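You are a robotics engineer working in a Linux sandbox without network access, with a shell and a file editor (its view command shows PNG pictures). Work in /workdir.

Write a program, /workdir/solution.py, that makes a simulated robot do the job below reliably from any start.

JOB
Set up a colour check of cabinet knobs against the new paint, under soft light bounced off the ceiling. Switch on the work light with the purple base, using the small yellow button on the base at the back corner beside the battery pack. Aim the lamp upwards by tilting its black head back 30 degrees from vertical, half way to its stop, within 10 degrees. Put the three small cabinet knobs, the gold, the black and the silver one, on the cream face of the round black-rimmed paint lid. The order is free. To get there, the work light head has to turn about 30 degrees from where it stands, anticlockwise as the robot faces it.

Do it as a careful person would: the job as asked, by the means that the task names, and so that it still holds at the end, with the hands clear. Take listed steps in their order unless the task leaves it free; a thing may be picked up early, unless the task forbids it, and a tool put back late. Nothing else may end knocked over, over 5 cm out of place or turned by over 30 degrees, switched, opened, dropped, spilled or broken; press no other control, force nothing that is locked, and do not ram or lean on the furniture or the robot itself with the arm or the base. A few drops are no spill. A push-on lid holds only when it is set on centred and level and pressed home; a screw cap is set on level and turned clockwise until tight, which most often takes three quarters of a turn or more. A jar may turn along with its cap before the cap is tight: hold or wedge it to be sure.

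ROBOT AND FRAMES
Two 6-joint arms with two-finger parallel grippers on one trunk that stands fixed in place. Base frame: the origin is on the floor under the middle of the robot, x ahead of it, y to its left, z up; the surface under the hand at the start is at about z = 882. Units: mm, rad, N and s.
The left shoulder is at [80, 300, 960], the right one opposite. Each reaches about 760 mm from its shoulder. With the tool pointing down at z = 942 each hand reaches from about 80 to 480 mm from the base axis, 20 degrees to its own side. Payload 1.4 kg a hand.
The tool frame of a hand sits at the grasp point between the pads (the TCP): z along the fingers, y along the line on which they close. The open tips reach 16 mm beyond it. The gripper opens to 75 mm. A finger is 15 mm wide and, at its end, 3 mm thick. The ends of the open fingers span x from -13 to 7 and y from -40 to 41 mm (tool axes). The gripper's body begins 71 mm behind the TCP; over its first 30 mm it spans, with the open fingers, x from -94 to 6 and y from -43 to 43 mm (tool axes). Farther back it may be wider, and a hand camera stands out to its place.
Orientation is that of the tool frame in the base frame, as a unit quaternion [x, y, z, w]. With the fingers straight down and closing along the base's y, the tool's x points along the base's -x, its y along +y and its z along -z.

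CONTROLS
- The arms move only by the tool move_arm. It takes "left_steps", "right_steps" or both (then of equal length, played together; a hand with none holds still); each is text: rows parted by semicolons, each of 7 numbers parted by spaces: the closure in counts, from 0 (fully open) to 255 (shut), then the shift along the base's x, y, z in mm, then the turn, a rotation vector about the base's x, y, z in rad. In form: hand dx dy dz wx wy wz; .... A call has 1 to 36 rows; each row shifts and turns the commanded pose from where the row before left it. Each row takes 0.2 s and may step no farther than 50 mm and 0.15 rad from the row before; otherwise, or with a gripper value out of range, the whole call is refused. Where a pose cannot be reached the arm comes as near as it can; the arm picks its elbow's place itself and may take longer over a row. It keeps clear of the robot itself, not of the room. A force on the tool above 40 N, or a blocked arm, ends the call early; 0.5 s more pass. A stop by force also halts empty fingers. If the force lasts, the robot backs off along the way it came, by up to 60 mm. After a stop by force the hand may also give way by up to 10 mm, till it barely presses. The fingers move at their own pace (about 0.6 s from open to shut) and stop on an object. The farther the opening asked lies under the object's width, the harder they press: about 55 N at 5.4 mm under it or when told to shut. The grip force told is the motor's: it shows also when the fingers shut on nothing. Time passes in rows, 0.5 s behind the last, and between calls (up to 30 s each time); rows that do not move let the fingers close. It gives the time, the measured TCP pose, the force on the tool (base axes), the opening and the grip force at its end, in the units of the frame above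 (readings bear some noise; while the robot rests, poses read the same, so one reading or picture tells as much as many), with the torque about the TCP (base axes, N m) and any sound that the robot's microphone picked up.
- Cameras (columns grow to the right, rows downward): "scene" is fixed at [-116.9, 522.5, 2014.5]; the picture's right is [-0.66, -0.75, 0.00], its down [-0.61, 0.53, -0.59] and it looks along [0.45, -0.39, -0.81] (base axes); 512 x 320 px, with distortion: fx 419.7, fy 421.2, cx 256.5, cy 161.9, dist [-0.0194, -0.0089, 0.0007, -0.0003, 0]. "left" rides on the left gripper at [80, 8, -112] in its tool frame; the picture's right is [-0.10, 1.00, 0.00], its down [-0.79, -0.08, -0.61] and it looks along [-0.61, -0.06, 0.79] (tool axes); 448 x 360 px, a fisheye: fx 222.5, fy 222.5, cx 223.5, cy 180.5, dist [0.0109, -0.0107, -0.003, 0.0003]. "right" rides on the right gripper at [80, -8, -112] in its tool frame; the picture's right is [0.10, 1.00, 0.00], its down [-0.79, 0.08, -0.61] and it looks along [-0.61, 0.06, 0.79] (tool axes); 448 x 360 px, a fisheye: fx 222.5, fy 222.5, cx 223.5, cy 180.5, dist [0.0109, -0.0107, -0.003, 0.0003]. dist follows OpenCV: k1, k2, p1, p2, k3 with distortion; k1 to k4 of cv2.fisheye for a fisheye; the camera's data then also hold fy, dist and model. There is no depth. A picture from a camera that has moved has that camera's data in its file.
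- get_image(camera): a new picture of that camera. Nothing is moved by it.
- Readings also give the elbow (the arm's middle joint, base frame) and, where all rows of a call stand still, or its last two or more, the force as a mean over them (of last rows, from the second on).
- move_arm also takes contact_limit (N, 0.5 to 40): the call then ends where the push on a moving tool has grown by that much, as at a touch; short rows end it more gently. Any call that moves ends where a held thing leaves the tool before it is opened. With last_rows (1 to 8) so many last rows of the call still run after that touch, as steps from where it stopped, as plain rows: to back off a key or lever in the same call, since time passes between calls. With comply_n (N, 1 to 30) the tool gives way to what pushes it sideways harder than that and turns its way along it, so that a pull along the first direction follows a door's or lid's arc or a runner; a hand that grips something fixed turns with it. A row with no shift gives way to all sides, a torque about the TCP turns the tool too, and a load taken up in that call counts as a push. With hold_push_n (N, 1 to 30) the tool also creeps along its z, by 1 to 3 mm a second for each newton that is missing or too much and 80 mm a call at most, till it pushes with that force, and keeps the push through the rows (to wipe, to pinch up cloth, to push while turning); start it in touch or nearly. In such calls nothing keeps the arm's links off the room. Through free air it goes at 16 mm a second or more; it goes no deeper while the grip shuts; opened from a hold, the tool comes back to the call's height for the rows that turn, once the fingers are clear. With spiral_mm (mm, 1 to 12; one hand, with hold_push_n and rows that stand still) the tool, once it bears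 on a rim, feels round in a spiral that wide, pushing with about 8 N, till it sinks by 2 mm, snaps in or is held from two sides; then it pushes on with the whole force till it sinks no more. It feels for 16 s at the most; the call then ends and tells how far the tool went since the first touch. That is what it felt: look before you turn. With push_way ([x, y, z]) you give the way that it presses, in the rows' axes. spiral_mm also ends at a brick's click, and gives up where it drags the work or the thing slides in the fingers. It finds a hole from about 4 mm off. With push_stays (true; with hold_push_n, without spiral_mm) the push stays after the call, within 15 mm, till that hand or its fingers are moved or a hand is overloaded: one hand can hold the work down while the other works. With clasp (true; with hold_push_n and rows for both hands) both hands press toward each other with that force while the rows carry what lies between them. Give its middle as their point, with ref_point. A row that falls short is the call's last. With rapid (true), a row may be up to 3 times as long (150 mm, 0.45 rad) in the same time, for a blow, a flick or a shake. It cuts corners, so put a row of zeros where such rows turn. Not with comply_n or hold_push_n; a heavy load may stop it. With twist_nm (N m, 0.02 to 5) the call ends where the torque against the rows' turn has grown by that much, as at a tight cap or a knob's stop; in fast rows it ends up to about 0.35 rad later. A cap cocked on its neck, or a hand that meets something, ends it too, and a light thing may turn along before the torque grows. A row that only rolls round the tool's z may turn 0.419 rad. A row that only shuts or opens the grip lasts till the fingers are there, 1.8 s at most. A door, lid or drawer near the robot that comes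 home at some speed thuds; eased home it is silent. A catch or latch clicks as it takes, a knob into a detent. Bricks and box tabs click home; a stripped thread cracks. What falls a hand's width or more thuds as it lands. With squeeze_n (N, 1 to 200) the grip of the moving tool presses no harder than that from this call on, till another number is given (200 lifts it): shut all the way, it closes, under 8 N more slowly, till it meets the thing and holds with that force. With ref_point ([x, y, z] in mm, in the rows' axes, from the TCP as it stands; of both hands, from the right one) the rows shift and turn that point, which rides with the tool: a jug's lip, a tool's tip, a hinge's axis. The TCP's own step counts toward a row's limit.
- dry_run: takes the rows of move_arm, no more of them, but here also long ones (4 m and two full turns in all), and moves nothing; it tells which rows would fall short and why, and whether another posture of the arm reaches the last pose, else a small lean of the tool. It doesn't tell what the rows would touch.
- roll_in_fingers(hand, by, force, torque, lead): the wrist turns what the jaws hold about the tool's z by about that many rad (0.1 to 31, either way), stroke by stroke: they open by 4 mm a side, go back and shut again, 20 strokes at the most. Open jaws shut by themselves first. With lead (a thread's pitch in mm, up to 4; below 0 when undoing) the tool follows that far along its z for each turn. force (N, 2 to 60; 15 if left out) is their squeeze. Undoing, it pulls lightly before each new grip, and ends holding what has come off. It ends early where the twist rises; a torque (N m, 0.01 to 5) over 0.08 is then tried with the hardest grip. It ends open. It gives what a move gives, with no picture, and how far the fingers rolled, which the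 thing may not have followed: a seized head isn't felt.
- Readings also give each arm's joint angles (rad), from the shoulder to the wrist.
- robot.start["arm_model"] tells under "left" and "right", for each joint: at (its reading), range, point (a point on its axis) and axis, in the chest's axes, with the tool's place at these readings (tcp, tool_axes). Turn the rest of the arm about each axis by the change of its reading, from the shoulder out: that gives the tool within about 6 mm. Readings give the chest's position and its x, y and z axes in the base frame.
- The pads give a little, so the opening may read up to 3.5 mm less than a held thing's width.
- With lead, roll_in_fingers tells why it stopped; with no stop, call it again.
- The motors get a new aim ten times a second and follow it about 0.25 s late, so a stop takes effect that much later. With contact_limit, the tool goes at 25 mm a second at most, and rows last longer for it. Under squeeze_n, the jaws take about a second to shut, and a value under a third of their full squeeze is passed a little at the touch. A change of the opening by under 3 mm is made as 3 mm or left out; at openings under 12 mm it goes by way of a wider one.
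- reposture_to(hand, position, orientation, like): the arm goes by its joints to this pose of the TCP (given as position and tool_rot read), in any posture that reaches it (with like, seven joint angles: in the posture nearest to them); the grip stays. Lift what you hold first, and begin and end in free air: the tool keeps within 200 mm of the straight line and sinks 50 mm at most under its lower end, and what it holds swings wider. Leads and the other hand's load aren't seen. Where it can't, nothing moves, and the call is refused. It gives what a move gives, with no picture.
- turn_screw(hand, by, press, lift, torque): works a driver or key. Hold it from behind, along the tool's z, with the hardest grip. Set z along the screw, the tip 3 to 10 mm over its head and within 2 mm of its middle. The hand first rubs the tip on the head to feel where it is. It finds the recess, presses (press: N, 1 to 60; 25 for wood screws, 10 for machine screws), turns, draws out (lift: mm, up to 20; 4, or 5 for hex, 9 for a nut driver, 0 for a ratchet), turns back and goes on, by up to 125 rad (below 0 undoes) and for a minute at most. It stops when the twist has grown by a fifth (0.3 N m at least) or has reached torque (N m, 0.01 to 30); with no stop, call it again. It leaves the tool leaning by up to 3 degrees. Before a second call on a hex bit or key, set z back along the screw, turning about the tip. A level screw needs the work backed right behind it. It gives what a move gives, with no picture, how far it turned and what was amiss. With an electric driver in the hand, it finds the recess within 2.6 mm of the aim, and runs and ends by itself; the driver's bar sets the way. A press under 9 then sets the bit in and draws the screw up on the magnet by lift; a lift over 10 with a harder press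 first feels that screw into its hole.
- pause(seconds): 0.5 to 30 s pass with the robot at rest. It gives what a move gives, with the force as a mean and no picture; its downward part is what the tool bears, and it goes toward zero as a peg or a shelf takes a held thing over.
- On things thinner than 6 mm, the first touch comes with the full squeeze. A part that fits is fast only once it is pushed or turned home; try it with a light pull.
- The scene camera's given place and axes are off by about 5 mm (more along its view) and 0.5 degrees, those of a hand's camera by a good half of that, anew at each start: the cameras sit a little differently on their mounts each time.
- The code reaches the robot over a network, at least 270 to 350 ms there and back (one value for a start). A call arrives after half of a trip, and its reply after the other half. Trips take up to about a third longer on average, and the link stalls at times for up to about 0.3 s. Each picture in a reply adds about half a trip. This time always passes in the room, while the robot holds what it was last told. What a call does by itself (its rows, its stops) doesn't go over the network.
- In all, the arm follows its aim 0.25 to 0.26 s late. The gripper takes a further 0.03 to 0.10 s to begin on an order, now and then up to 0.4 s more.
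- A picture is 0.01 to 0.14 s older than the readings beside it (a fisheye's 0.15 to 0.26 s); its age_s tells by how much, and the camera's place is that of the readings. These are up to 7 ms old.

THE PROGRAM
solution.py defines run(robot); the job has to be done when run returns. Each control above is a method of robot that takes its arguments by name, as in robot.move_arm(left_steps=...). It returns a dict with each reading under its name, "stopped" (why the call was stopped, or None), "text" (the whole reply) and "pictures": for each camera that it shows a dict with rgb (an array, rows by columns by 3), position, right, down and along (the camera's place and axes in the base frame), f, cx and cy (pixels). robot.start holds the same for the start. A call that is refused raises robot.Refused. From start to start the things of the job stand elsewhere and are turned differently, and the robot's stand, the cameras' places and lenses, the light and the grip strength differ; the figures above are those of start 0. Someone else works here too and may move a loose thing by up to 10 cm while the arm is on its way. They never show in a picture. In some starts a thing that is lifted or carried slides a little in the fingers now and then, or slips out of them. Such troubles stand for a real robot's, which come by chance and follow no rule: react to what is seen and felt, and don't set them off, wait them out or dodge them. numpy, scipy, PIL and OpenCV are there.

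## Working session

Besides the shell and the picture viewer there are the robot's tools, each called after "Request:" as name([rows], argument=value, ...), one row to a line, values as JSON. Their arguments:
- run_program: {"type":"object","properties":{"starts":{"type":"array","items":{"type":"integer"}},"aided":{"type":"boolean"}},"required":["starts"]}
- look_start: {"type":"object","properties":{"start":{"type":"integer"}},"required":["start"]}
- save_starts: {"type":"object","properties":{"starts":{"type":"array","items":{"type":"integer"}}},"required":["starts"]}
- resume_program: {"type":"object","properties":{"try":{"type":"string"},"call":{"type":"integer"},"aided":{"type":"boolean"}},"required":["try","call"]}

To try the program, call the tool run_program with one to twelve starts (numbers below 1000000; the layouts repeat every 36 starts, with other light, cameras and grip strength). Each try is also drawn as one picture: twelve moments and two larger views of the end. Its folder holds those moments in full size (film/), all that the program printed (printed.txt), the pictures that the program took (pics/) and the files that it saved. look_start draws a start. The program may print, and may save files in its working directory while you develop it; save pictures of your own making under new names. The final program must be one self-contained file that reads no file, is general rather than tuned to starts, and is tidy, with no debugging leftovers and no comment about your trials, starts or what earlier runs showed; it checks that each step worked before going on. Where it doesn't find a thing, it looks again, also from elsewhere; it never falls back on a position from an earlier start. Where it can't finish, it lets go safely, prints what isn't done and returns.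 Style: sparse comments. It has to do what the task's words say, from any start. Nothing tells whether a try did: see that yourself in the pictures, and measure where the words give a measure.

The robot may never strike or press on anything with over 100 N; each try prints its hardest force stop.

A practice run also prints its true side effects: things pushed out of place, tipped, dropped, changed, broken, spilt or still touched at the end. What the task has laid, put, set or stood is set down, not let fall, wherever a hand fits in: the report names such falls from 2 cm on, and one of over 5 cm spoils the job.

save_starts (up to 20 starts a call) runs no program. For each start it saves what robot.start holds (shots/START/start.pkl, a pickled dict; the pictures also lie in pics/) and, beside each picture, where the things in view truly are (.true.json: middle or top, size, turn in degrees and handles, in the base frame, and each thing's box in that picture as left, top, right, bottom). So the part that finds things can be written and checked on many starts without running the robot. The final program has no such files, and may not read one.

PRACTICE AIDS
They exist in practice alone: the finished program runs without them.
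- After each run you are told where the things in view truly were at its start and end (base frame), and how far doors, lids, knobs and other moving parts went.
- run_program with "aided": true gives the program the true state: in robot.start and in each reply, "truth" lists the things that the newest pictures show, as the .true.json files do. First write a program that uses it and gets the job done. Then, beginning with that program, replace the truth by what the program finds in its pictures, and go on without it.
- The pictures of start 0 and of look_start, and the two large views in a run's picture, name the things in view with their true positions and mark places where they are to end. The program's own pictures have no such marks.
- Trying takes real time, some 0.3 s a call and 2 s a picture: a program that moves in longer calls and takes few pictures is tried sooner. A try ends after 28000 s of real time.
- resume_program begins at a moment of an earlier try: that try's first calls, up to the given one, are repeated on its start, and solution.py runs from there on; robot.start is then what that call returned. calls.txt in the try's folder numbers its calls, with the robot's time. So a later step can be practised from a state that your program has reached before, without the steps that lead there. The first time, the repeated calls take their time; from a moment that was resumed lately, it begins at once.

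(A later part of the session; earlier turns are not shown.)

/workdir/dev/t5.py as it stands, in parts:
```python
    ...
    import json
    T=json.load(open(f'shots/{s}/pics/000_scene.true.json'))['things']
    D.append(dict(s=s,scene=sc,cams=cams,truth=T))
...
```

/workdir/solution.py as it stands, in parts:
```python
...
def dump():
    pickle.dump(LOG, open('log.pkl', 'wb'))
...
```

View /workdir/view/a.png

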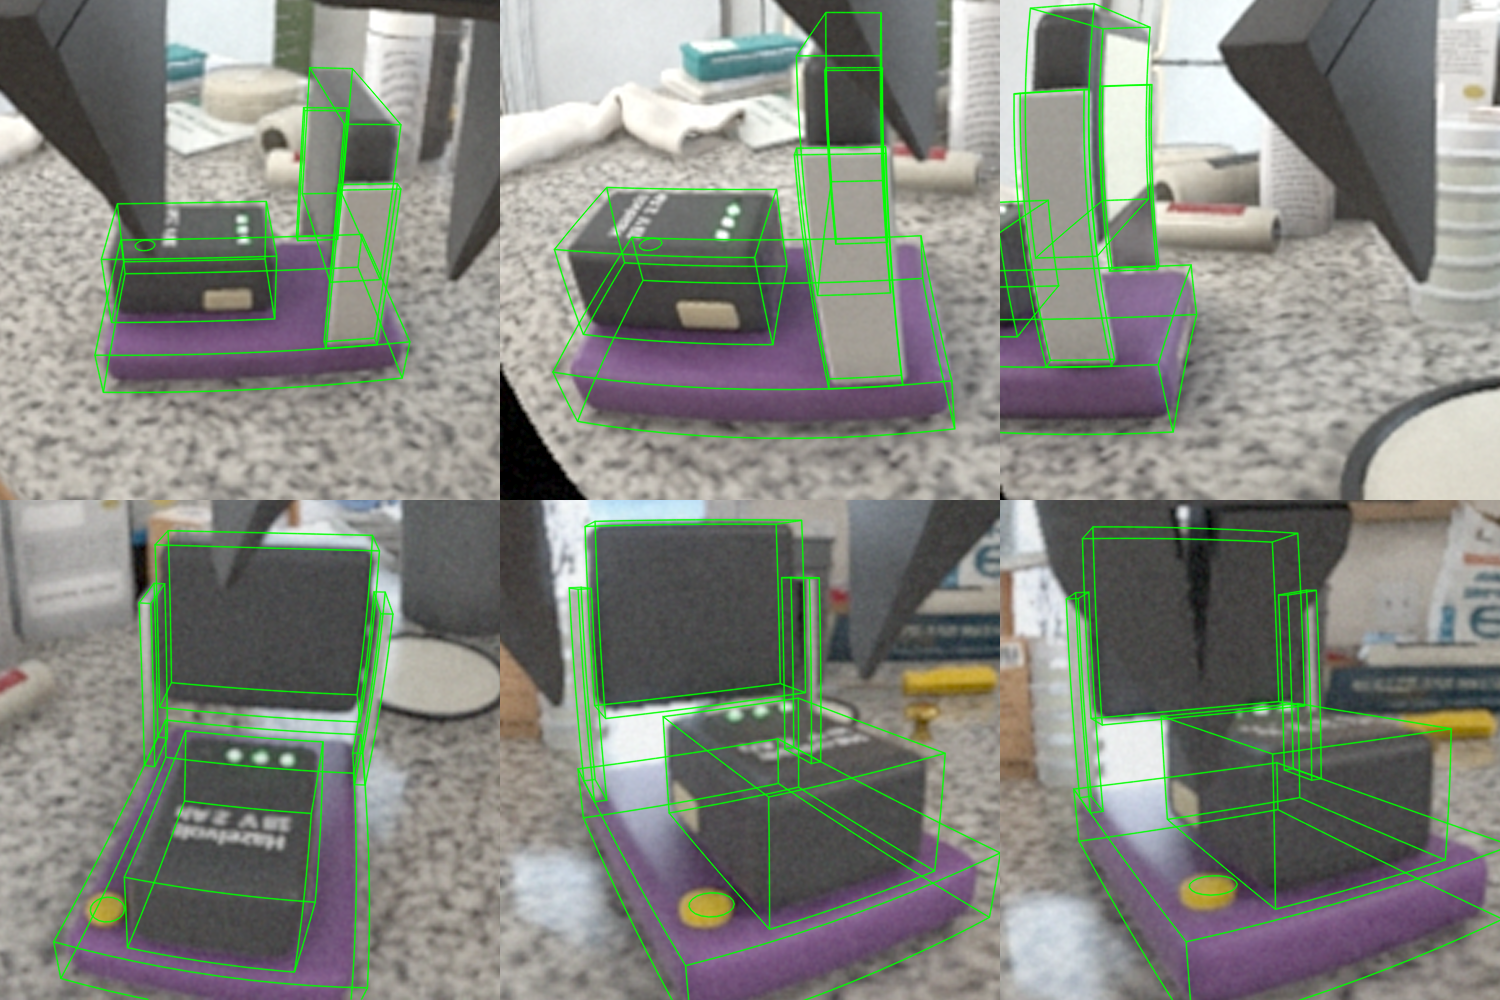

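```bash
cd /workdir; python3 - <<'E'
import pickle
seen={}
for s in (24,11):
    for e in pickle.load(open(f'runs/005_start{s}/log.pkl','rb')):
        for t in e['reply']['truth']:
            if 'size' in t: seen[t['name']]=(s,t['centre'],t['size'],t.get('foot_top_z'))
for k,v in seen.items(): print(k,v)
E
mkdir -p src; cat > src/10_base.py <<'E'
"""Colour check: three knobs onto the paint lid, the lamp head tilted back, the work light on.

All places are kept in one frame: the counter as the scene camera sees it. Each hand picture is
located on the counter's speckle pattern, which also tells where that hand truly is.
"""
import copy
import itertools

import cv2
import numpy as np
from scipy.ndimage import gaussian_filter1d, map_coordinates
from scipy.optimize import least_squares
from scipy.spatial.transform import Rotation

# Sizes in mm; heights are above the counter.
COUNTER = 915.0
LID_FACE_RADIUS, LID_RADIUS, LID_RIM_HEIGHT, LID_FACE_HEIGHT = 66.8, 75.0, 6.0, 4.0
KNOB_RADIUS, KNOB_WAIST, KNOB_TOP = 15.5, 22.5, 28.0
# The lamp's own axes: x the way it shines, y to its left, z up.
LAMP_BUTTON = np.array([-70.0, 46.0, 35.0])
LAMP_PIVOT = np.array([55.0, 0.0, 115.0])
HEAD_GOAL = 30.0
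FINGER_TIP = np.array([5.5, 1.5, 16.0])
OPEN = 75.0

UP = np.array([0.0, 0.0, 1.0])
CELL = 1.5
XS, YS = np.arange(280, 820, CELL), np.arange(-620, 560, CELL)


class Trouble(Exception):
    """A step could not be carried out."""


def turn(vector):
    return Rotation.from_rotvec(vector).as_matrix()


def turn_between(a, b):
    return Rotation.from_matrix(b @ a.T).as_rotvec()


def pointing(bearing, tilt):
    """Tool axes with level jaws and the fingers tilted from straight down toward a bearing."""
    return Rotation.from_euler("ZY", [bearing, 180 - tilt], degrees=True).as_matrix()


def heading(bearing):
    return np.array([np.cos(np.radians(bearing)), np.sin(np.radians(bearing)), 0.0])


def above(xy, height):
    xy = np.asarray(xy, float)[..., :2]
    return np.concatenate([xy, np.full(xy.shape[:-1] + (1,), COUNTER + height)], -1)


def apart(a, b):
    return np.hypot(a[0] - b[0], a[1] - b[1])


def blur(image, sigma):
    return cv2.GaussianBlur(image, (0, 0), sigma)


def ramp(value, low, high):
    return np.clip((value - low) / (high - low), 0, 1)


def sample(image, uv):
    return map_coordinates(image, [uv[..., 1], uv[..., 0]], order=1, mode="nearest")


def climb(score, x, steps, halvings=4):
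    """Pattern search for the greatest score."""
    x, steps = np.array(x, float), np.array(steps, float)
    best = score(x)
    for _ in range(halvings + 1):
        for _ in range(25):
            before = best
            for step in np.vstack([np.diag(steps), -np.diag(steps)]):
                value = score(x + step)
                if value > best:
                    best, x = value, x + step
            if best == before:
                break
        steps /= 2
    return x, best


class View:
    """A picture with its camera."""

    def __init__(self, picture):
        self.rgb = np.asarray(picture["rgb"], np.float32)
        self.p = np.array(picture["position"], float)
        axes = np.array([picture["right"], picture["down"], picture["along"]]).T
        self.R = Rotation.from_matrix(axes).as_matrix()
        self.f = np.array([picture["f"], picture.get("fy", picture["f"])])
        self.centre = np.array([picture["cx"], picture["cy"]])
        self.dist = np.array(picture.get("dist", np.zeros(5)), float)
        self.fisheye = picture.get("model") == "fisheye"
        self.free = np.zeros(self.rgb.shape[:2], np.uint8)
        self.free[2:-2, 2:-2] = 1
        if self.fisheye:
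            rows, cols = np.indices(self.free.shape)
            self.free[np.hypot(cols - self.centre[0], rows - self.centre[1]) > self.f[0]] = 0

    def pixels(self, v):
        k = self.dist
        if self.fisheye:
            r = np.hypot(v[..., 0], v[..., 1]) + 1e-9
            a = np.arctan2(r, v[..., 2])
            b = np.minimum(a * a, 2.0)
            gain = a * (1 + b * (k[0] + b * (k[1] + b * (k[2] + b * k[3])))) / r
            return v[..., :2] * gain[..., None] * self.f + self.centre
        x, y = np.moveaxis(v[..., :2] / np.maximum(v[..., 2:], 1e-6), -1, 0)
        b = np.minimum(x * x + y * y, 2.0)
        gain = 1 + b * (k[0] + b * (k[1] + b * k[4]))
        xy = np.stack([x * gain + 2 * k[2] * x * y + k[3] * (b + 2 * x * x),
                       y * gain + 2 * k[3] * x * y + k[2] * (b + 2 * y * y)], -1)
        return xy * self.f + self.centre

    def project(self, points):
        return self.pixels((np.asarray(points, float) - self.p) @ self.R)

    def sees(self, points):
        return sample(self.free, self.project(points)) > 0

    def plan(self, height, xs=XS, ys=YS):
        """The picture redrawn from above on a level plane, and where that is valid."""
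        points = above(np.stack(np.meshgrid(xs, ys, indexing="ij"), -1), height)
        uv = self.project(points).astype(np.float32)
        rays = points - self.p
        valid = cv2.remap(self.free, uv, None, cv2.INTER_NEAREST) > 0
        valid &= -rays[..., 2] > 0.3 * np.linalg.norm(rays, axis=-1)
        return cv2.remap(self.rgb, uv, None, cv2.INTER_CUBIC).clip(0, 255), valid

    def balanced(self):
        """Colours relative to the counter's, which becomes (1, 1, 1)."""
        image, valid = self.plan(0, XS[::4], YS[::4])
        if valid.sum() < 50:
            return self.rgb / np.median(self.rgb[self.free > 0], axis=0)
        cells = image[valid] + 1
        level = cells.mean(-1, keepdims=True)
        plain = (np.ptp(cells, axis=-1) < 0.3 * level[:, 0]) & (level[:, 0] > 70) & (level[:, 0] < 215)
        if plain.sum() < 30:
            plain[:] = True
        tint = np.median((cells / level)[plain], axis=0)
        return (self.rgb / (tint * np.median(level[plain]))).astype(np.float32)


def speckle(view):
    """The counter's pattern as a view shows it, freed from lighting."""
    image, valid = view.plan(0)
    weight = valid.astype(np.float32)
    grey = np.log(image.mean(-1) + 20) * weight

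    def smooth(a, sigma):
        return blur(a, sigma) / (blur(weight, sigma) + 1e-4)

    band = (smooth(grey, 1.3) - smooth(grey, 5)) * weight
    return (band / np.sqrt(smooth(band * band, 8) + 0.03 ** 2)).clip(-2, 2), valid


def match_patches(view, pattern, reach, half=13):
    """Pairs of counter points: as the view places them, and where the pattern has them."""
    seen, valid = speckle(view)
    whole = cv2.blur(valid.astype(np.float32), (2 * half + 1,) * 2) > 0.9
    s = int(reach / CELL)
    padded = np.pad(pattern, s)
    pairs = []
    for i, j in itertools.product(range(half, len(XS) - half, half), range(half, len(YS) - half, half)):
        if not whole[i, j]:
            continue
        fit = cv2.matchTemplate(padded[i - half:i + half + 2 * s + 1, j - half:j + half + 2 * s + 1],
                                seen[i - half:i + half + 1, j - half:j + half + 1], cv2.TM_CCOEFF_NORMED)
        a, b = np.unravel_index(fit.argmax(), fit.shape)
        if 0 < a < 2 * s and 0 < b < 2 * s and fit[a, b] > 0.45:
            fine = [(u - w) / (2 * (u + w - 2 * v) - 1e-9) for u, v, w in (fit[a - 1:a + 2, b], fit[a, b - 1:b + 2])]
            shift = (np.array([a, b]) - s + fine) * CELL
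            pairs.append([XS[i], YS[j], XS[i] + shift[0], YS[j] + shift[1], fit[a, b]])
    pairs = np.array(pairs).reshape(-1, 5)
    return pairs[:, :2], pairs[:, 2:4], pairs[:, 4]


def locate(view, pattern, spread, reach):
    """Moves a view's camera till it agrees with the pattern.

    Gives the shift and turn and their covariance, or None with the camera left as it was.
    """
    p0, R0 = view.p, view.R
    prior = np.linalg.inv(spread)
    nudges = np.diag([0.01] * 3 + [1e-4] * 3)
    rng = np.random.default_rng(0)
    x = np.zeros(6)
    for reach, slack in ((reach, 6.0), (15, 3.0), (6, 1.5)):
        here, there, quality = match_patches(view, pattern, reach)
        if len(here) < 10:
            break
        rays = (above(here, 0) - view.p) @ view.R

        def miss(x):
            p, d = p0 + x[:3], rays @ (turn(x[3:]) @ R0).T
            return p[:2] + d[:, :2] * (COUNTER - p[2]) / np.minimum(d[:, 2:], -1e-3) - there

        def slopes(x):
            return np.stack([(miss(x + n) - miss(x)) / n.sum() for n in nudges], -1)

        J = slopes(x)
        guesses = [x]
        for _ in range(120):
            few = rng.choice(len(here), 3, replace=False, p=quality ** 4 / (quality ** 4).sum())
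            A, guess = J[few].reshape(-1, 6), x
            for _ in range(2):
                guess = guess - np.linalg.solve(A.T @ A + prior, A.T @ miss(guess)[few].ravel() + prior @ guess)
            guesses.append(guess)
        x = max(guesses, key=lambda g: np.exp(-(miss(g) ** 2).sum(1) / (2 * slack ** 2)).sum())
        for _ in range(6):
            error, J = miss(x), slopes(x)
            weight = 1 / (1 + (error ** 2).sum(1) / (slack / 2) ** 2) ** 2
            H = np.einsum("n,nai,naj->ij", weight, J, J) + prior
            x = x - np.linalg.solve(H, np.einsum("n,nai,na->i", weight, J, error) + prior @ x)
        view.p, view.R = p0 + x[:3], turn(x[3:]) @ R0
    else:
        agree = np.linalg.norm(miss(x), axis=1) < slack
        if agree.sum() >= max(14, 0.4 * len(agree)):
            return x, np.linalg.inv(H)
    view.p, view.R = p0, R0
    return None


E
cat > src/20_arm.py <<'E'
class Arm:
    """One arm: its kinematics, what has been learnt of its errors, and moves in the counter's frame."""

    JOINTS = [0, 1, 3, 4, 5, 6]
    STRAIGHT_ELBOW = 0.24

    def __init__(self, robot, side):
        self.robot, self.side = robot, side
        start = robot.start
        model = start["arm_model"][side]
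        chest, axes = np.array(start["chest position"]), np.array(start["chest axes"])
        self.zero = np.array(model["at"])[self.JOINTS]
        self.low, self.high = np.array(model["range"])[self.JOINTS].T
        self.low[2] = max(self.low[2], self.STRAIGHT_ELBOW)
        self.points = np.array(model["point"])[self.JOINTS] @ axes + chest
        self.axes = np.array(model["axis"])[self.JOINTS] @ axes
        self.tcp = np.array(model["tcp"]) @ axes + chest
        self.tool = Rotation.from_matrix((np.array(model["tool_axes"]) @ axes).T).as_matrix()
        self.base = self.points[0]
        # Six joint offsets and a shift, with their covariance.
        self.error = np.zeros(9)
        self.spread = np.diag([0.025] * 3 + [0.07] * 3 + [15.0] * 3) ** 2
        self.asked_gap = OPEN
        self.read(start)
        camera = View(start["pictures"][side])
        self.eye = self.read_R.T @ (camera.p - self.read_p)
        self.eye_axes = self.read_R.T @ camera.R
        self.eye_shift = np.zeros(3)

    def read(self, reply):
        self.reply = reply
        self.q = np.array(reply[self.side + "_joint angles"])[self.JOINTS]
        self.read_p = np.array(reply[self.side + "_position"])
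        self.read_R = Rotation.from_quat(reply[self.side + "_tool_rot"]).as_matrix()
        self.gap = reply[self.side + "_finger_gap"]

    def forward(self, q):
        R, shift = np.eye(3), np.zeros(3)
        points, axes = [], []
        for r, point, axis in zip(turn(self.axes * (q - self.zero)[:, None]), self.points, self.axes):
            points.append(R @ point + shift)
            axes.append(R @ axis)
            R, shift = R @ r, shift + R @ (point - r @ point)
        p, axes = R @ self.tcp + shift, np.array(axes)
        return p, R @ self.tool, np.vstack([np.cross(axes, p - points).T, axes.T])

    def pose(self, q=None):
        p, R, _ = self.forward((self.q if q is None else q) + self.error[:6])
        return p + self.error[6:], R

    def solve(self, p, R):
        """The joint readings at which the tool truly has this pose, and their room to the limits."""
        q = self.zero.copy()
        weight = np.array([1, 1, 1, 200, 200, 200.0])
        for _ in range(40):
            at, axes, J = self.forward(q)
            miss = np.r_[p - self.error[6:] - at, turn_between(axes, R)] * weight
            if np.linalg.norm(miss) < 0.1:
                q = q - self.error[:6]
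                return q, min((q - self.low).min(), (self.high - q).min())
            J = J * weight[:, None]
            step = np.linalg.solve(J.T @ J + 25 * np.eye(6), J.T @ miss)
            q = q + step * min(1, 0.4 / np.abs(step).max())
            q[2] = max(q[2], self.STRAIGHT_ELBOW + 0.02)
        return None, -1.0

    def can(self, p, R, room=0.1):
        q, margin = self.solve(p, R)
        return margin > room and q[2] > self.STRAIGHT_ELBOW + 2.5 * room

    def bearing(self, p):
        return np.degrees(np.arctan2(p[1] - self.base[1], p[0] - self.base[0]))

    def outward(self, p, least=0):
        """The most upright tool axes, pointing away from the shoulder, that reach a place."""
        for tilt in range(least, 90, 2):
            R = pointing(self.bearing(p), tilt)
            if self.can(p, R):
                return R
        raise Trouble(f"the {self.side} arm cannot reach {np.round(p)}")

    def play(self, rows, **options):
        closure = round(255 * (1 - self.asked_gap / OPEN))
        text = "; ".join(f"{closure} " + " ".join(f"{v:.5f}" for v in row) for row in rows)
        self.read(self.robot.move_arm(**{self.side + "_steps": text}, **options))

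    def follow(self, joint_path, **options):
        poses = [self.forward(q)[:2] for q in joint_path]
        rows = [np.r_[b[0] - a[0], turn_between(a[1], b[1])] for a, b in zip(poses, poses[1:])]
        for first in range(0, len(rows), 34):
            self.play(rows[first:first + 34] + [np.zeros(6)], **options)
            if self.reply["stopped"]:
                if not options:
                    raise Trouble(f"the {self.side} arm was stopped: {self.reply['stopped']}")
                return

    def joints(self, p, R):
        q, margin = self.solve(p, R)
        if margin < 0:
            raise Trouble(f"the {self.side} arm cannot reach {np.round(p)}")
        return q

    def swing(self, p, R):
        """Through free air, joint by joint."""
        q = self.joints(p, R)
        count = 1 + int(np.abs(q - self.q) @ [14, 12, 12, 10, 10, 10])
        self.follow(np.linspace(self.q, q, count + 1))

    def line(self, p, R=None, step=20, **options):
        p0, R0 = self.pose()
        twist = np.zeros(3) if R is None else turn_between(R0, R)
        count = 1 + int(max(np.linalg.norm(p - p0) / step, np.linalg.norm(twist) / 0.07))
        path = [self.joints(p0 + (p - p0) * u, turn(twist * u) @ R0) for u in np.arange(1, count + 1) / count]
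        self.follow([self.q] + path, **options)

    def reach(self, p, R, within=2.0, tries=6):
        """A line, repeated till joint friction has been made up for."""
        for _ in range(tries):
            at, axes = self.pose()
            if np.linalg.norm(p - at) < within and np.linalg.norm(turn_between(axes, R)) < 0.03:
                break
            self.line(p, R)
        return np.linalg.norm(p - self.pose()[0])

    def grip(self, gap, **options):
        self.asked_gap = gap
        self.play([np.zeros(6)] * 4, **options)

    def picture(self):
        """A hand picture taken at rest, with the camera placed as well as is known."""
        for _ in range(6):
            before = self.read_p
            self.read(self.robot.pause(seconds=0.5))
            if np.linalg.norm(self.read_p - before) > 0.4:
                continue
            view = View(self.robot.get_image(camera=self.side)["pictures"][self.side])
            if np.linalg.norm(view.p - self.read_p - self.read_R @ self.eye) < 0.8:
                break
        else:
            view = View(self.robot.get_image(camera=self.side)["pictures"][self.side])
        view.q, view.gap = self.q, self.gap
        self.place(view)
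        for (u, v), out in zip(self.tips(view, self.eye_shift), (-1, 1)):
            outline = [(u - 5 * out, v - 6), (u - 12 * out, v + 25), (u - 12 * out, 400), (u + 115 * out, 400),
                       (u + 115 * out, v + 90), (u + 6 * out, v - 6)]
            cv2.fillPoly(view.free, [np.int32(outline)], 0)
        view.free[int(view.centre[1] + 0.3 * view.f[1]):] = 0
        return view

    def place(self, view):
        p, R = self.pose(view.q)
        view.p, view.R = p + R @ (self.eye + self.eye_shift), R @ self.eye_axes

    def tips(self, view, eye_shift):
        tips = (FINGER_TIP + [0, view.gap / 2, 0]) * [[1, -1, 1], [1, 1, 1]]
        return view.pixels((tips - self.eye - eye_shift) @ self.eye_axes)

    def learn(self, view, pattern):
        """Locates a view on the counter and learns the arm's errors from it; tells whether that worked."""
        self.place(view)
        p, _, J = self.forward(view.q + self.error[:6])
        lever = view.p - self.error[6:] - p
        G = np.hstack([np.vstack([J[:3] + np.cross(J[3:].T, lever).T, J[3:]]), np.eye(6, 3)])
        spread = self.spread + np.diag([0.001] * 6 + [2.0] * 3) ** 2
        expected = G @ spread @ G.T + np.diag([0.2] * 3 + [0.002] * 3) ** 2
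        found = locate(view, pattern, expected, 70 if np.trace(expected[3:, 3:]) > 0.03 ** 2 else 25)
        if found is None:
            return False
        gain = spread @ G.T @ np.linalg.inv(expected)
        self.error = self.error + gain @ found[0]
        self.spread = spread - gain @ (expected - found[1]) @ gain.T
        return True

    def find_fingers(self, views):
        """Finds how the camera sits on its mount from the open fingers, dark in all these views."""
        grey = np.log(blur(np.max([v.rgb.mean(-1) for v in views], axis=0), 0.6) + 20)
        along = np.linspace(0, 1, 24)[:, None]
        # Edges of the finger that is nearer the camera and of the other, in pixels from its tip, outward.
        near = np.argmax(self.eye[1] * np.array([-1, 1]))
        edges = [[(-2.2, 4), (-3.0, 30)], [(2.8, 2.5), (25.0, 31)], [(-1.0, 0), (1.0, 0)]]
        far_edges = [[(-2.8, 4), (-4.8, 30)], [(2.8, 2.5), (26.5, 30)], [(-1.0, 0), (1.0, 0)]]

        def contrast(shift):
            total = 0.0
            for k, tip in enumerate(self.tips(views[0], shift)):
                for (a, b), normal, weight in zip(edges if k == near else far_edges,
                                                  [(-1, 0), (0.8, -0.6), (0, -1)], (1, 1, 0.3)):
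                    mirror = np.array([2 * k - 1, 1])
                    line = tip + (np.array(a) * (1 - along) + np.array(b) * along) * mirror
                    off = 1.2 * np.array(normal) * mirror
                    total += weight * np.clip(sample(grey, line + off) - sample(grey, line - off), -0.2, 0.9).mean()
            return total - 0.002 * shift @ shift

        grid = np.array(list(itertools.product(range(-8, 9, 2), range(-8, 9, 2), range(-12, 13, 3))), float)
        best, _ = climb(lambda x: contrast(self.eye_axes @ x),
                        max(grid, key=lambda x: contrast(self.eye_axes @ x)), [1, 1, 1.5], 3)
        self.eye_shift = self.eye_axes @ best


E
cat > dev/t10.py <<'E'
import pickle,sys
src=open('src/10_base.py').read()+open('src/20_arm.py').read(); exec(src)
np.set_printoptions(suppress=True,linewidth=200)
class Rb: pass
rows=[]
for s in (0,24,25,11):
    rb=Rb(); rb.start=pickle.load(open(f'shots/{s}/start.pkl','rb'))
    log=pickle.load(open(f'runs/005_start{s}/log.pkl','rb')); row=[]
    for side in('right','left'):
        A=Arm(rb,side); vs=[]
        for e in log:
            if e['cam']==side and e['state'][side+'_finger_gap']>74:
                v=View(e['reply']['pictures'][side]); v.gap=75; vs.append(v)
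        vs=vs[:4]
        A.find_fingers(vs); print(s,side,(A.eye_shift@A.eye_axes).round(1))
        m=np.max([v.rgb for v in vs],0).astype(np.uint8); S=4
        im=cv2.resize(m[135:205,130:320,::-1],None,fx=S,fy=S,interpolation=cv2.INTER_CUBIC)
        near = np.argmax(A.eye[1] * np.array([-1, 1]))
        edges = [[(-2.2, 4), (-3.0, 30)], [(2.8, 2.5), (25.0, 31)], [(-1.0, 0), (1.0, 0)]]
        far_edges = [[(-2.8, 4), (-4.8, 30)], [(2.8, 2.5), (26.5, 30)], [(-1.0, 0), (1.0, 0)]]
        for k,t in enumerate(A.tips(vs[0],A.eye_shift)):
            for e in (edges if k==near else far_edges):
                P=((t+np.array(e)*[2*k-1,1]-[130,135]+.5)*S).astype(int); cv2.line(im,tuple(P[0]),tuple(P[1]),(0,0,255),1)
        row.append(im)
    rows.append(np.hstack(row))
cv2.imwrite('view/a.png',np.vstack(rows))
E
python3 dev/t10.py
```

```text
cabinet knob (11, [490.0, -336.0, 929.0], [31.0, 31.0, 28.0], [915.0, 943.0])
paint can lid (11, [635.0, -322.0, 918.0], [150.0, 150.0, 7.0], [915.0, 922.0])
flat screwdriver (11, [529.0, -422.0, 929.0], [200.0, 29.0, 29.0], [913.0, 946.0])
battery pack (11, [545.0, -45.0, 968.0], [66.0, 98.0, 45.0], [945.0, 990.0])
paint brush (24, [498.0, -605.0, 959.0], [245.0, 40.0, 14.0], [952.0, 966.0])
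paint pail (11, [695.0, -475.0, 998.0], [164.0, 160.0, 165.0], [915.0, 1080.0])
work light (11, [570.0, -70.0, 980.0], [124.0, 180.0, 130.0], [915.0, 1045.0])
touch-up pot (11, [771.0, -219.0, 983.0], [66.0, 66.0, 20.0], [973.0, 993.0])
door stop box (11, [838.0, -218.0, 974.0], [62.0, 50.0, 118.0], [915.0, 1033.0])
mini roller cover (11, [768.0, 5.0, 933.0], [115.0, 36.0, 36.0], [915.0, 951.0])
spray paint can (11, [858.0, -10.0, 1016.0], [65.0, 65.0, 203.0], [915.0, 1118.0])
0 right [ 1.1 -1.9 -3.9]
0 left [1.1 0.5 0.8]
24 right [ 0.6 -1.5  6.4]
24 left [-0.6  2.3  4.5]
25 right [-2.9  4.   1.7]
25 left [-3.5 -0.9  5.4]
11 right [0.6 0.4 2.6]
11 left [-3.   1.2 -2.8]
```

View /workdir/view/a.png

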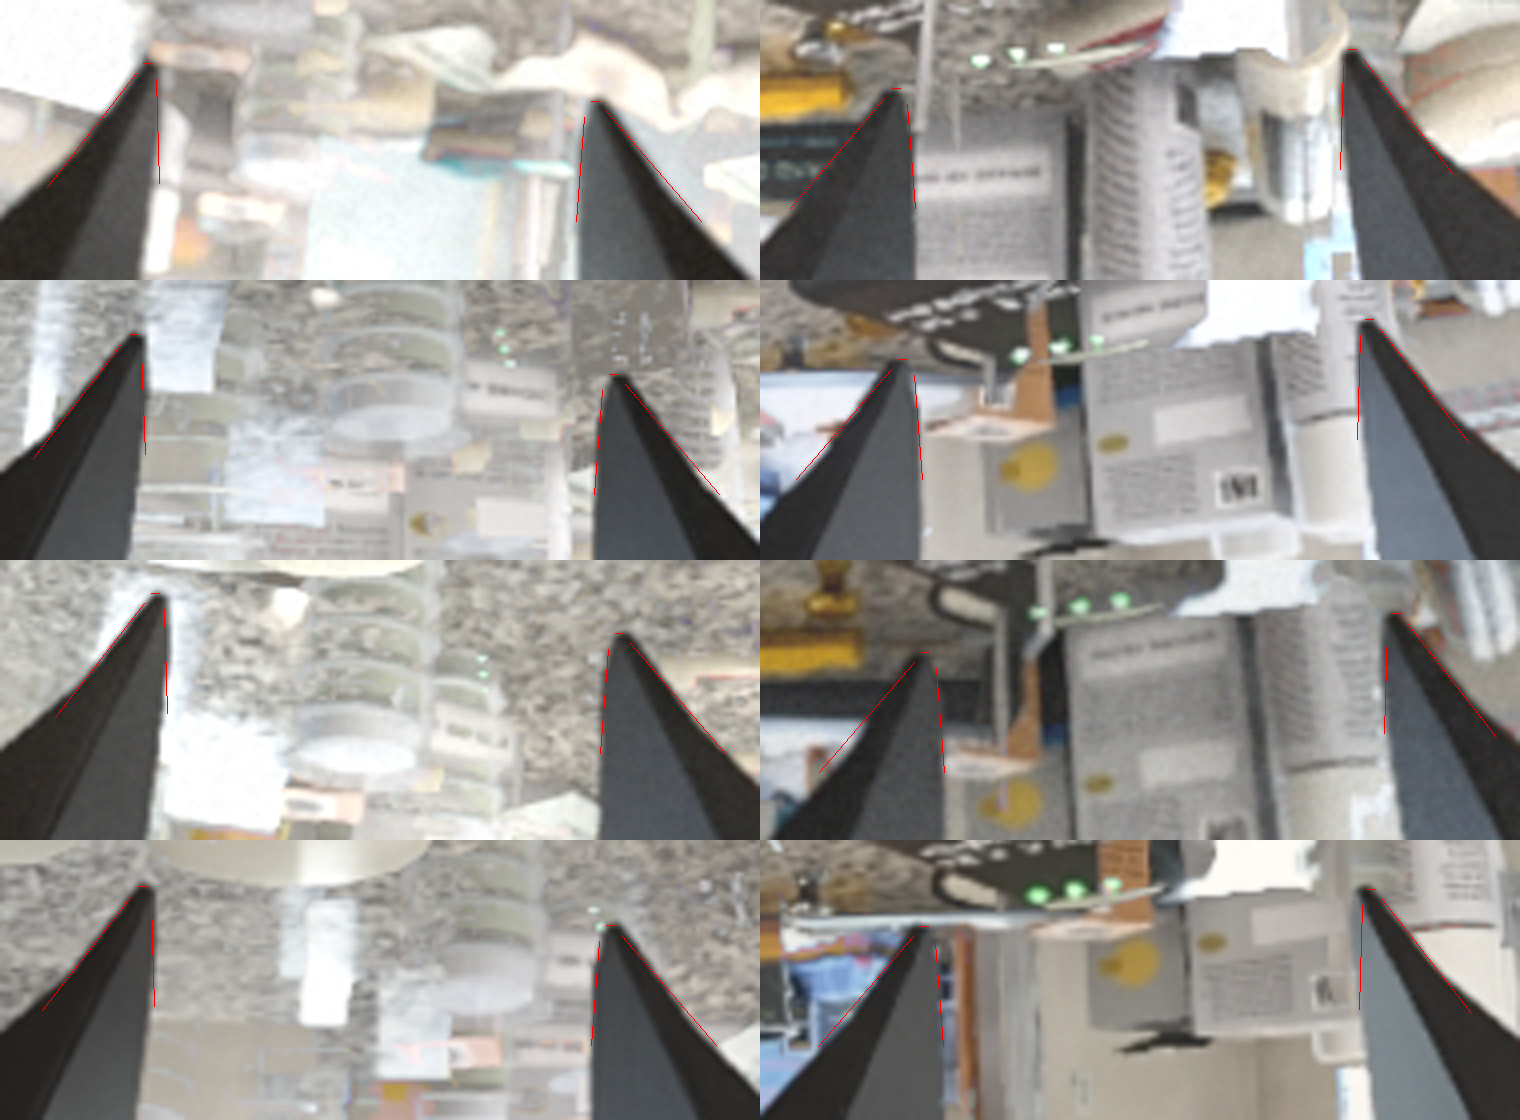

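```bash
cd /workdir; cat > src/30_lamp.py <<'E'
def rounded_box(low, high, radius):
    """Points on the edges of a box with rounded corners."""
    low, high = np.array(low, float) + radius, np.array(high, float) - radius
    cores = np.array(list(itertools.product(*zip(low, (low + high) / 2, high))))
    ways = np.array([w for w in itertools.product((-1, 0, 1), repeat=3) if any(w)], float)
    outward = np.sign(np.round(cores - (low + high) / 2, 6))
    return np.array([core + radius * way / np.linalg.norm(way) for core, out in zip(cores, outward) for way in ways
                     if np.all(way * (way - out) == 0) and np.abs(out).sum() > 1])


def purple(colours):
    red, green, blue = np.moveaxis(colours, -1, 0)
    return ramp((np.minimum(red, blue) - green) / (colours.mean(-1) + 0.1), 0.06, 0.2)


def yellow(colours):
    red, green, blue = np.moveaxis(colours, -1, 0)
    return ramp((np.minimum(red, 1.15 * green) - blue) / (colours.mean(-1) + 0.15), 0.25, 0.55)


class Lamp:
    """Where the work light stands and how far its head is tilted, fitted to pictures by its shape."""

    BASE = rounded_box((-90, -62, 0), (90, 62, 30), 8)
    BATTERY = rounded_box((-84, -33, 30), (14, 33, 75), 5)
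    YOKE = [rounded_box((40, y - 3, 30), (70, y + 3, 130), 1) for y in (-59, 59)]
    HEAD = rounded_box((-14, -54, -45), (14, 54, 45), 5)

    def __init__(self, x, y, bearing, tilt=0.0):
        self.state = np.array([x, y, bearing, tilt], float)

    @property
    def axes(self):
        return turn(UP * np.radians(self.state[2]))

    @property
    def head_axes(self):
        return self.axes @ turn([0, -np.radians(self.state[3]), 0])

    def point(self, local):
        return above(self.state[:2], 0) + np.asarray(local, float) @ self.axes.T

    def head_point(self, local):
        return self.point(LAMP_PIVOT) + np.asarray(local, float) @ self.head_axes.T

    def draw(self, view):
        """Labels a view's pixels: 1 base, 2 battery, 3 yoke, 4 head."""
        parts = [(self.point(self.BATTERY), 2), (self.head_point(self.HEAD), 4)]
        parts += [(self.point(arm), 3) for arm in self.YOKE]
        parts.sort(key=lambda part: -np.linalg.norm(part[0].mean(0) - view.p))
        labels = np.zeros(view.free.shape, np.uint8)
        for points, label in [(self.point(self.BASE), 1)] + parts:
            outline = cv2.convexHull(np.int32(np.clip(view.project(points), -2000, 2000) * 16))
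            cv2.fillConvexPoly(labels, outline, label, cv2.LINE_4, 4)
        return labels

    @staticmethod
    def evidence(view):
        """For each label, how well each pixel suits it."""
        colours = blur(view.balanced(), 0.7)
        base = purple(colours)
        dark = (1 - ramp(colours.max(-1), 0.5, 0.75)) * (1 - base)
        grey = ramp(colours.min(-1), 0.5, 0.7) * (1 - base)
        suits = np.stack([0 * base, 1.4 * base - 0.4, dark - 0.5 - base, 0.4 * grey - 0.3 - base, dark - 0.5 - base])
        return suits * view.free

    def agreement(self, views, evidence):
        return sum(np.take_along_axis(e, self.draw(v)[None], 0).sum() for v, e in zip(views, evidence))

    def fit(self, views, search=False):
        """Refines the pose, or with search finds it anew; tells whether the purple base bears it out."""
        evidence = [self.evidence(v) for v in views]

        def score(state):
            return Lamp(*state).agreement(views, evidence)

        starts = [self.state]
        if search:
            starts = [[*self.state[:2], bearing, self.state[3]] for bearing in range(-180, 180, 30)]
            starts = [climb(score, s, [16, 16, 12, 0], 1)[0] for s in starts]
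        tilts = [[*max(starts, key=score)[:3], tilt] for tilt in range(0, 61, 5)]
        self.state, _ = climb(score, max(tilts, key=score), [4, 4, 3, 4])
        covered = sum((e[1][(self.draw(v) == 1)] > 0.3).sum() for v, e in zip(views, evidence))
        drawn = sum(((self.draw(v) == 1) & (v.free > 0)).sum() for v in views)
        return drawn > 150 and covered > 0.45 * drawn

    @classmethod
    def find(cls, view):
        tinted = copy.copy(view)
        tinted.rgb = purple(view.balanced())
        image, valid = tinted.plan(20)
        mass = blur(image * valid, 30)
        i, j = np.unravel_index(mass.argmax(), mass.shape)
        lamp = cls(XS[i], YS[j], 0.0)
        return lamp if mass[i, j] > 0.1 and lamp.fit([view], search=True) else None


def fit_lid(view, centre, reach=12):
    """Centre and radius of the lid's face from its edge against the black rim, or None."""
    grey = view.balanced().mean(-1)
    ways = np.array([heading(a)[:2] for a in range(0, 360, 4)])
    circle = np.r_[centre[:2], LID_FACE_RADIUS]
    for width in (reach, 6):
        radii = LID_FACE_RADIUS + np.arange(-width - 4, width + 4, 0.25)
        points = above(circle[:2] + radii[:, None] * ways[:, None], LID_RIM_HEIGHT)
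        level = sample(grey, view.project(points))
        fall = -gaussian_filter1d(level, 5, axis=1, order=1)[:, 16:-16]
        at, rows = fall.argmax(1) + 16, np.arange(len(ways))
        inside, outside = level[rows, at - 16], level[rows, at + 14]
        good = view.sees(points[rows, at]) & (inside > 1.0) & (outside < 0.7 * inside)
        if good.sum() < 20:
            return None
        edge = points[rows, at, :2][good]

        def miss(c):
            return np.r_[np.linalg.norm(edge - c[:2], axis=1) - c[2], c[2] - LID_FACE_RADIUS]

        circle = least_squares(miss, circle, loss="cauchy").x
    on_edge = np.abs(miss(circle)) < 1.5
    return circle if on_edge.sum() >= 25 and abs(circle[2] - LID_FACE_RADIUS) < 4 else None


def find_lid(view):
    """A cream disc in a black ring anywhere in a view, or None."""
    tinted = copy.copy(view)
    tinted.rgb = view.balanced().mean(-1)
    image, valid = tinted.plan(LID_RIM_HEIGHT)
    radius = CELL * np.hypot(*(np.indices((109, 109)) - 54))
    face = (radius > 45) & (radius < LID_FACE_RADIUS - 3)
    rim = (radius > LID_FACE_RADIUS + 1) & (radius < LID_RADIUS - 1)
    light, dark = (ramp(image, 1.0, 1.25) - 0.5) * valid, (0.5 - ramp(image, 0.5, 0.9)) * valid
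    score = np.minimum(cv2.filter2D(light, -1, face / face.sum()), cv2.filter2D(dark, -1, rim / rim.sum()))
    i, j = np.unravel_index(score.argmax(), score.shape)
    return fit_lid(view, [XS[i], YS[j]]) if score[i, j] > 0.1 else None


E
cat > dev/rec.py <<'E'


import pickle as _pk, traceback as _tb
class _Rec:
    def __init__(s, r): s._r = r; s.log = []; s.start = r.start; s.Refused = r.Refused
    def __getattr__(s, n):
        f = getattr(s._r, n)
        def g(**k):
            out = f(**k); s.log.append((n, k, out)); return out
        return g
_NOTES = []
def note(*a): _NOTES.append(' '.join(str(np.round(x, 1)) if isinstance(x, (np.ndarray, float)) else str(x) for x in a))
_KEEP = []
_run = run
def run(robot):
    r = _Rec(robot)
    try: _run(r)
    except Exception: print(_tb.format_exc()[-900:])
    finally:
        _pk.dump(dict(start=robot.start, log=r.log, keep=_KEEP), open('log.pkl', 'wb'))
        open('notes.txt', 'w').write('\n'.join(_NOTES) + '\n')
E
cat src/10_base.py src/20_arm.py src/30_lamp.py > solution.py; cat >> solution.py <<'E'
def keep(tag, v):
    d = dict(v.__dict__); d['rgb'] = v.rgb.astype(np.uint8); _KEEP.append((tag, d))
def run(robot):
    L, R = Arm(robot, 'left'), Arm(robot, 'right')
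    for A, b in ((L, 55), (R, -30)):
        p, Rt = A.pose()
        A.line(p + [-10, 0, 110], pointing(0, 4))
        p = above(A.base + 240 * heading(b), 150); A.swing(p, A.outward(p))
    scene = View(robot.get_image(camera='scene')['pictures']['scene']); keep('scene', scene)
    pattern = speckle(scene)[0]
    lamp = Lamp.find(scene); note('lamp', lamp.state)
    views = []
    b = R.bearing(lamp.state)
    for r, db in ((345, -36), (345, -16), (345, 4), (440, -20)):
        p = above(R.base + r * heading(b + db), 175); R.swing(p, R.outward(p))
        views.append(R.picture())
    R.find_fingers(views); note('eye', R.eye_shift @ R.eye_axes)
    for v in views:
        note('learn', R.learn(v, pattern), find_lid(v)); keep('survey', v)
    note('lamp', lamp.fit(views), lamp.state)
    for t in robot.start['truth']:
        if t['name'] == 'cabinet knob':
            p = above(t['centre'], 125); R.swing(p, R.outward(p, 44)); v = R.picture(); note('learn', R.learn(v, pattern), find_lid(v)); keep('high', v)
E
cat dev/rec.py >> solution.py
cat > dev/t11.py <<'E'
import pickle,sys,time,json
src=''.join(open(f'src/{n}.py').read() for n in('10_base','20_arm','30_lamp')); exec(src)
np.set_printoptions(suppress=True,linewidth=200)
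for s in range(0,36):
    st=pickle.load(open(f'shots/{s}/start.pkl','rb')); T=json.load(open(f'shots/{s}/pics/000_scene.true.json'))['things']
    g=lambda n:np.array([t for t in T if t['name']==n][0]['centre'])
    v=View(st['pictures']['scene']); t=time.time(); L=Lamp.find(v); lid=find_lid(v)
    print(s,None if L is None else (L.state-[*g('work light')[:2],-45,0]).round(0),None if lid is None else (lid-[*g('paint can lid')[:2],0]).round(0),'%.1f'%(time.time()-t),end=' | ' if s%2==0 else '\n')
E
python3 dev/t11.py
```

```text
0 [-9. -2.  3. 10.] [-11.  -1.  67.] 1.2 | 1 [4. 6. 2. 9.] [11.  4. 66.] 1.4
2 [ 0.  8. -4. 66.] [-4. 15. 66.] 1.2 | 3 None [ -0. -16.  67.] 1.5
4 [ 3. -3.  2.  7.] [-2. -0. 67.] 1.6 | 5 [-24.   3.   1.   4.] [-14.   1.  68.] 1.5
6 [ 7. -6.  0.  5.] [ 8. -1. 67.] 1.6 | 7 [-4. -4.  0.  4.] None 1.4
8 [3. 2. 2. 3.] [ 8.  5. 66.] 1.4 | 9 [ 3. -7. -2. 54.] [ 3. -6. 67.] 1.2
10 [ 5. -2. -1. 19.] [ 7. -0. 68.] 1.6 | 11 [  2. -18.  -2.   9.] [  4. -26.  69.] 1.6
12 [2. 7. 1. 8.] [-4. 10. 67.] 1.2 | 13 [2. 8. 2. 7.] [-0. 12. 66.] 1.2
14 [-6.  5.  2. 12.] [-6.  3. 67.] 1.3 | 15 [  6.  -4.   2. -10.] [ 9. -2. 67.] 1.3
16 [10.  1.  0.  5.] [12.  5. 67.] 1.3 | 17 [ -6.   1.   1. -27.] [-0. -1. 67.] 1.4
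18 [ -7. -12.   2. -26.] [ -3. -12.  68.] 1.4 | 19 [-0.  7. -2.  7.] [-2.  9. 67.] 1.1
20 [-1.  2. -2.  5.] [-3.  8. 67.] 1.6 | 21 [ 4. -8.  0. -9.] [ 5. -7. 66.] 1.4
22 [-7.  7. -4.  8.] [-6. 13. 66.] 1.3 | 23 [ 2. 15.  0. 69.] [ 0. 20. 66.] 1.3
24 [ -4. -13.  -2.  66.] [ -3. -13.  67.] 1.1 | 25 None [-5.  0. 67.] 1.5
26 [ 4. -4. -1. 62.] [-1. -6. 68.] 1.1 | 27 [-18.  -4.   5.  11.] [-6. -3. 67.] 1.4
28 [ 3. -7. -2.  9.] [ 2. -6. 67.] 1.2 | 29 [ 8. -7.  0. 60.] [ 6. -6. 67.] 1.1
30 [ 4.  2. -3. 72.] [ 3.  5. 67.] 1.3 | 31 [ 8.  0. -0. 68.] [ 8. -1. 67.] 1.0
32 [ 4. -8. -2.  4.] [ 3. -9. 68.] 1.6 | 33 [-2. -5. -1. 12.] [-3. -3. 67.] 1.2
34 [  0. -10.   1.  10.] [ -1. -10.  67.] 1.2 | 35 [-5. -5. -2.  8.] [-9. -4. 67.] 1.1
```

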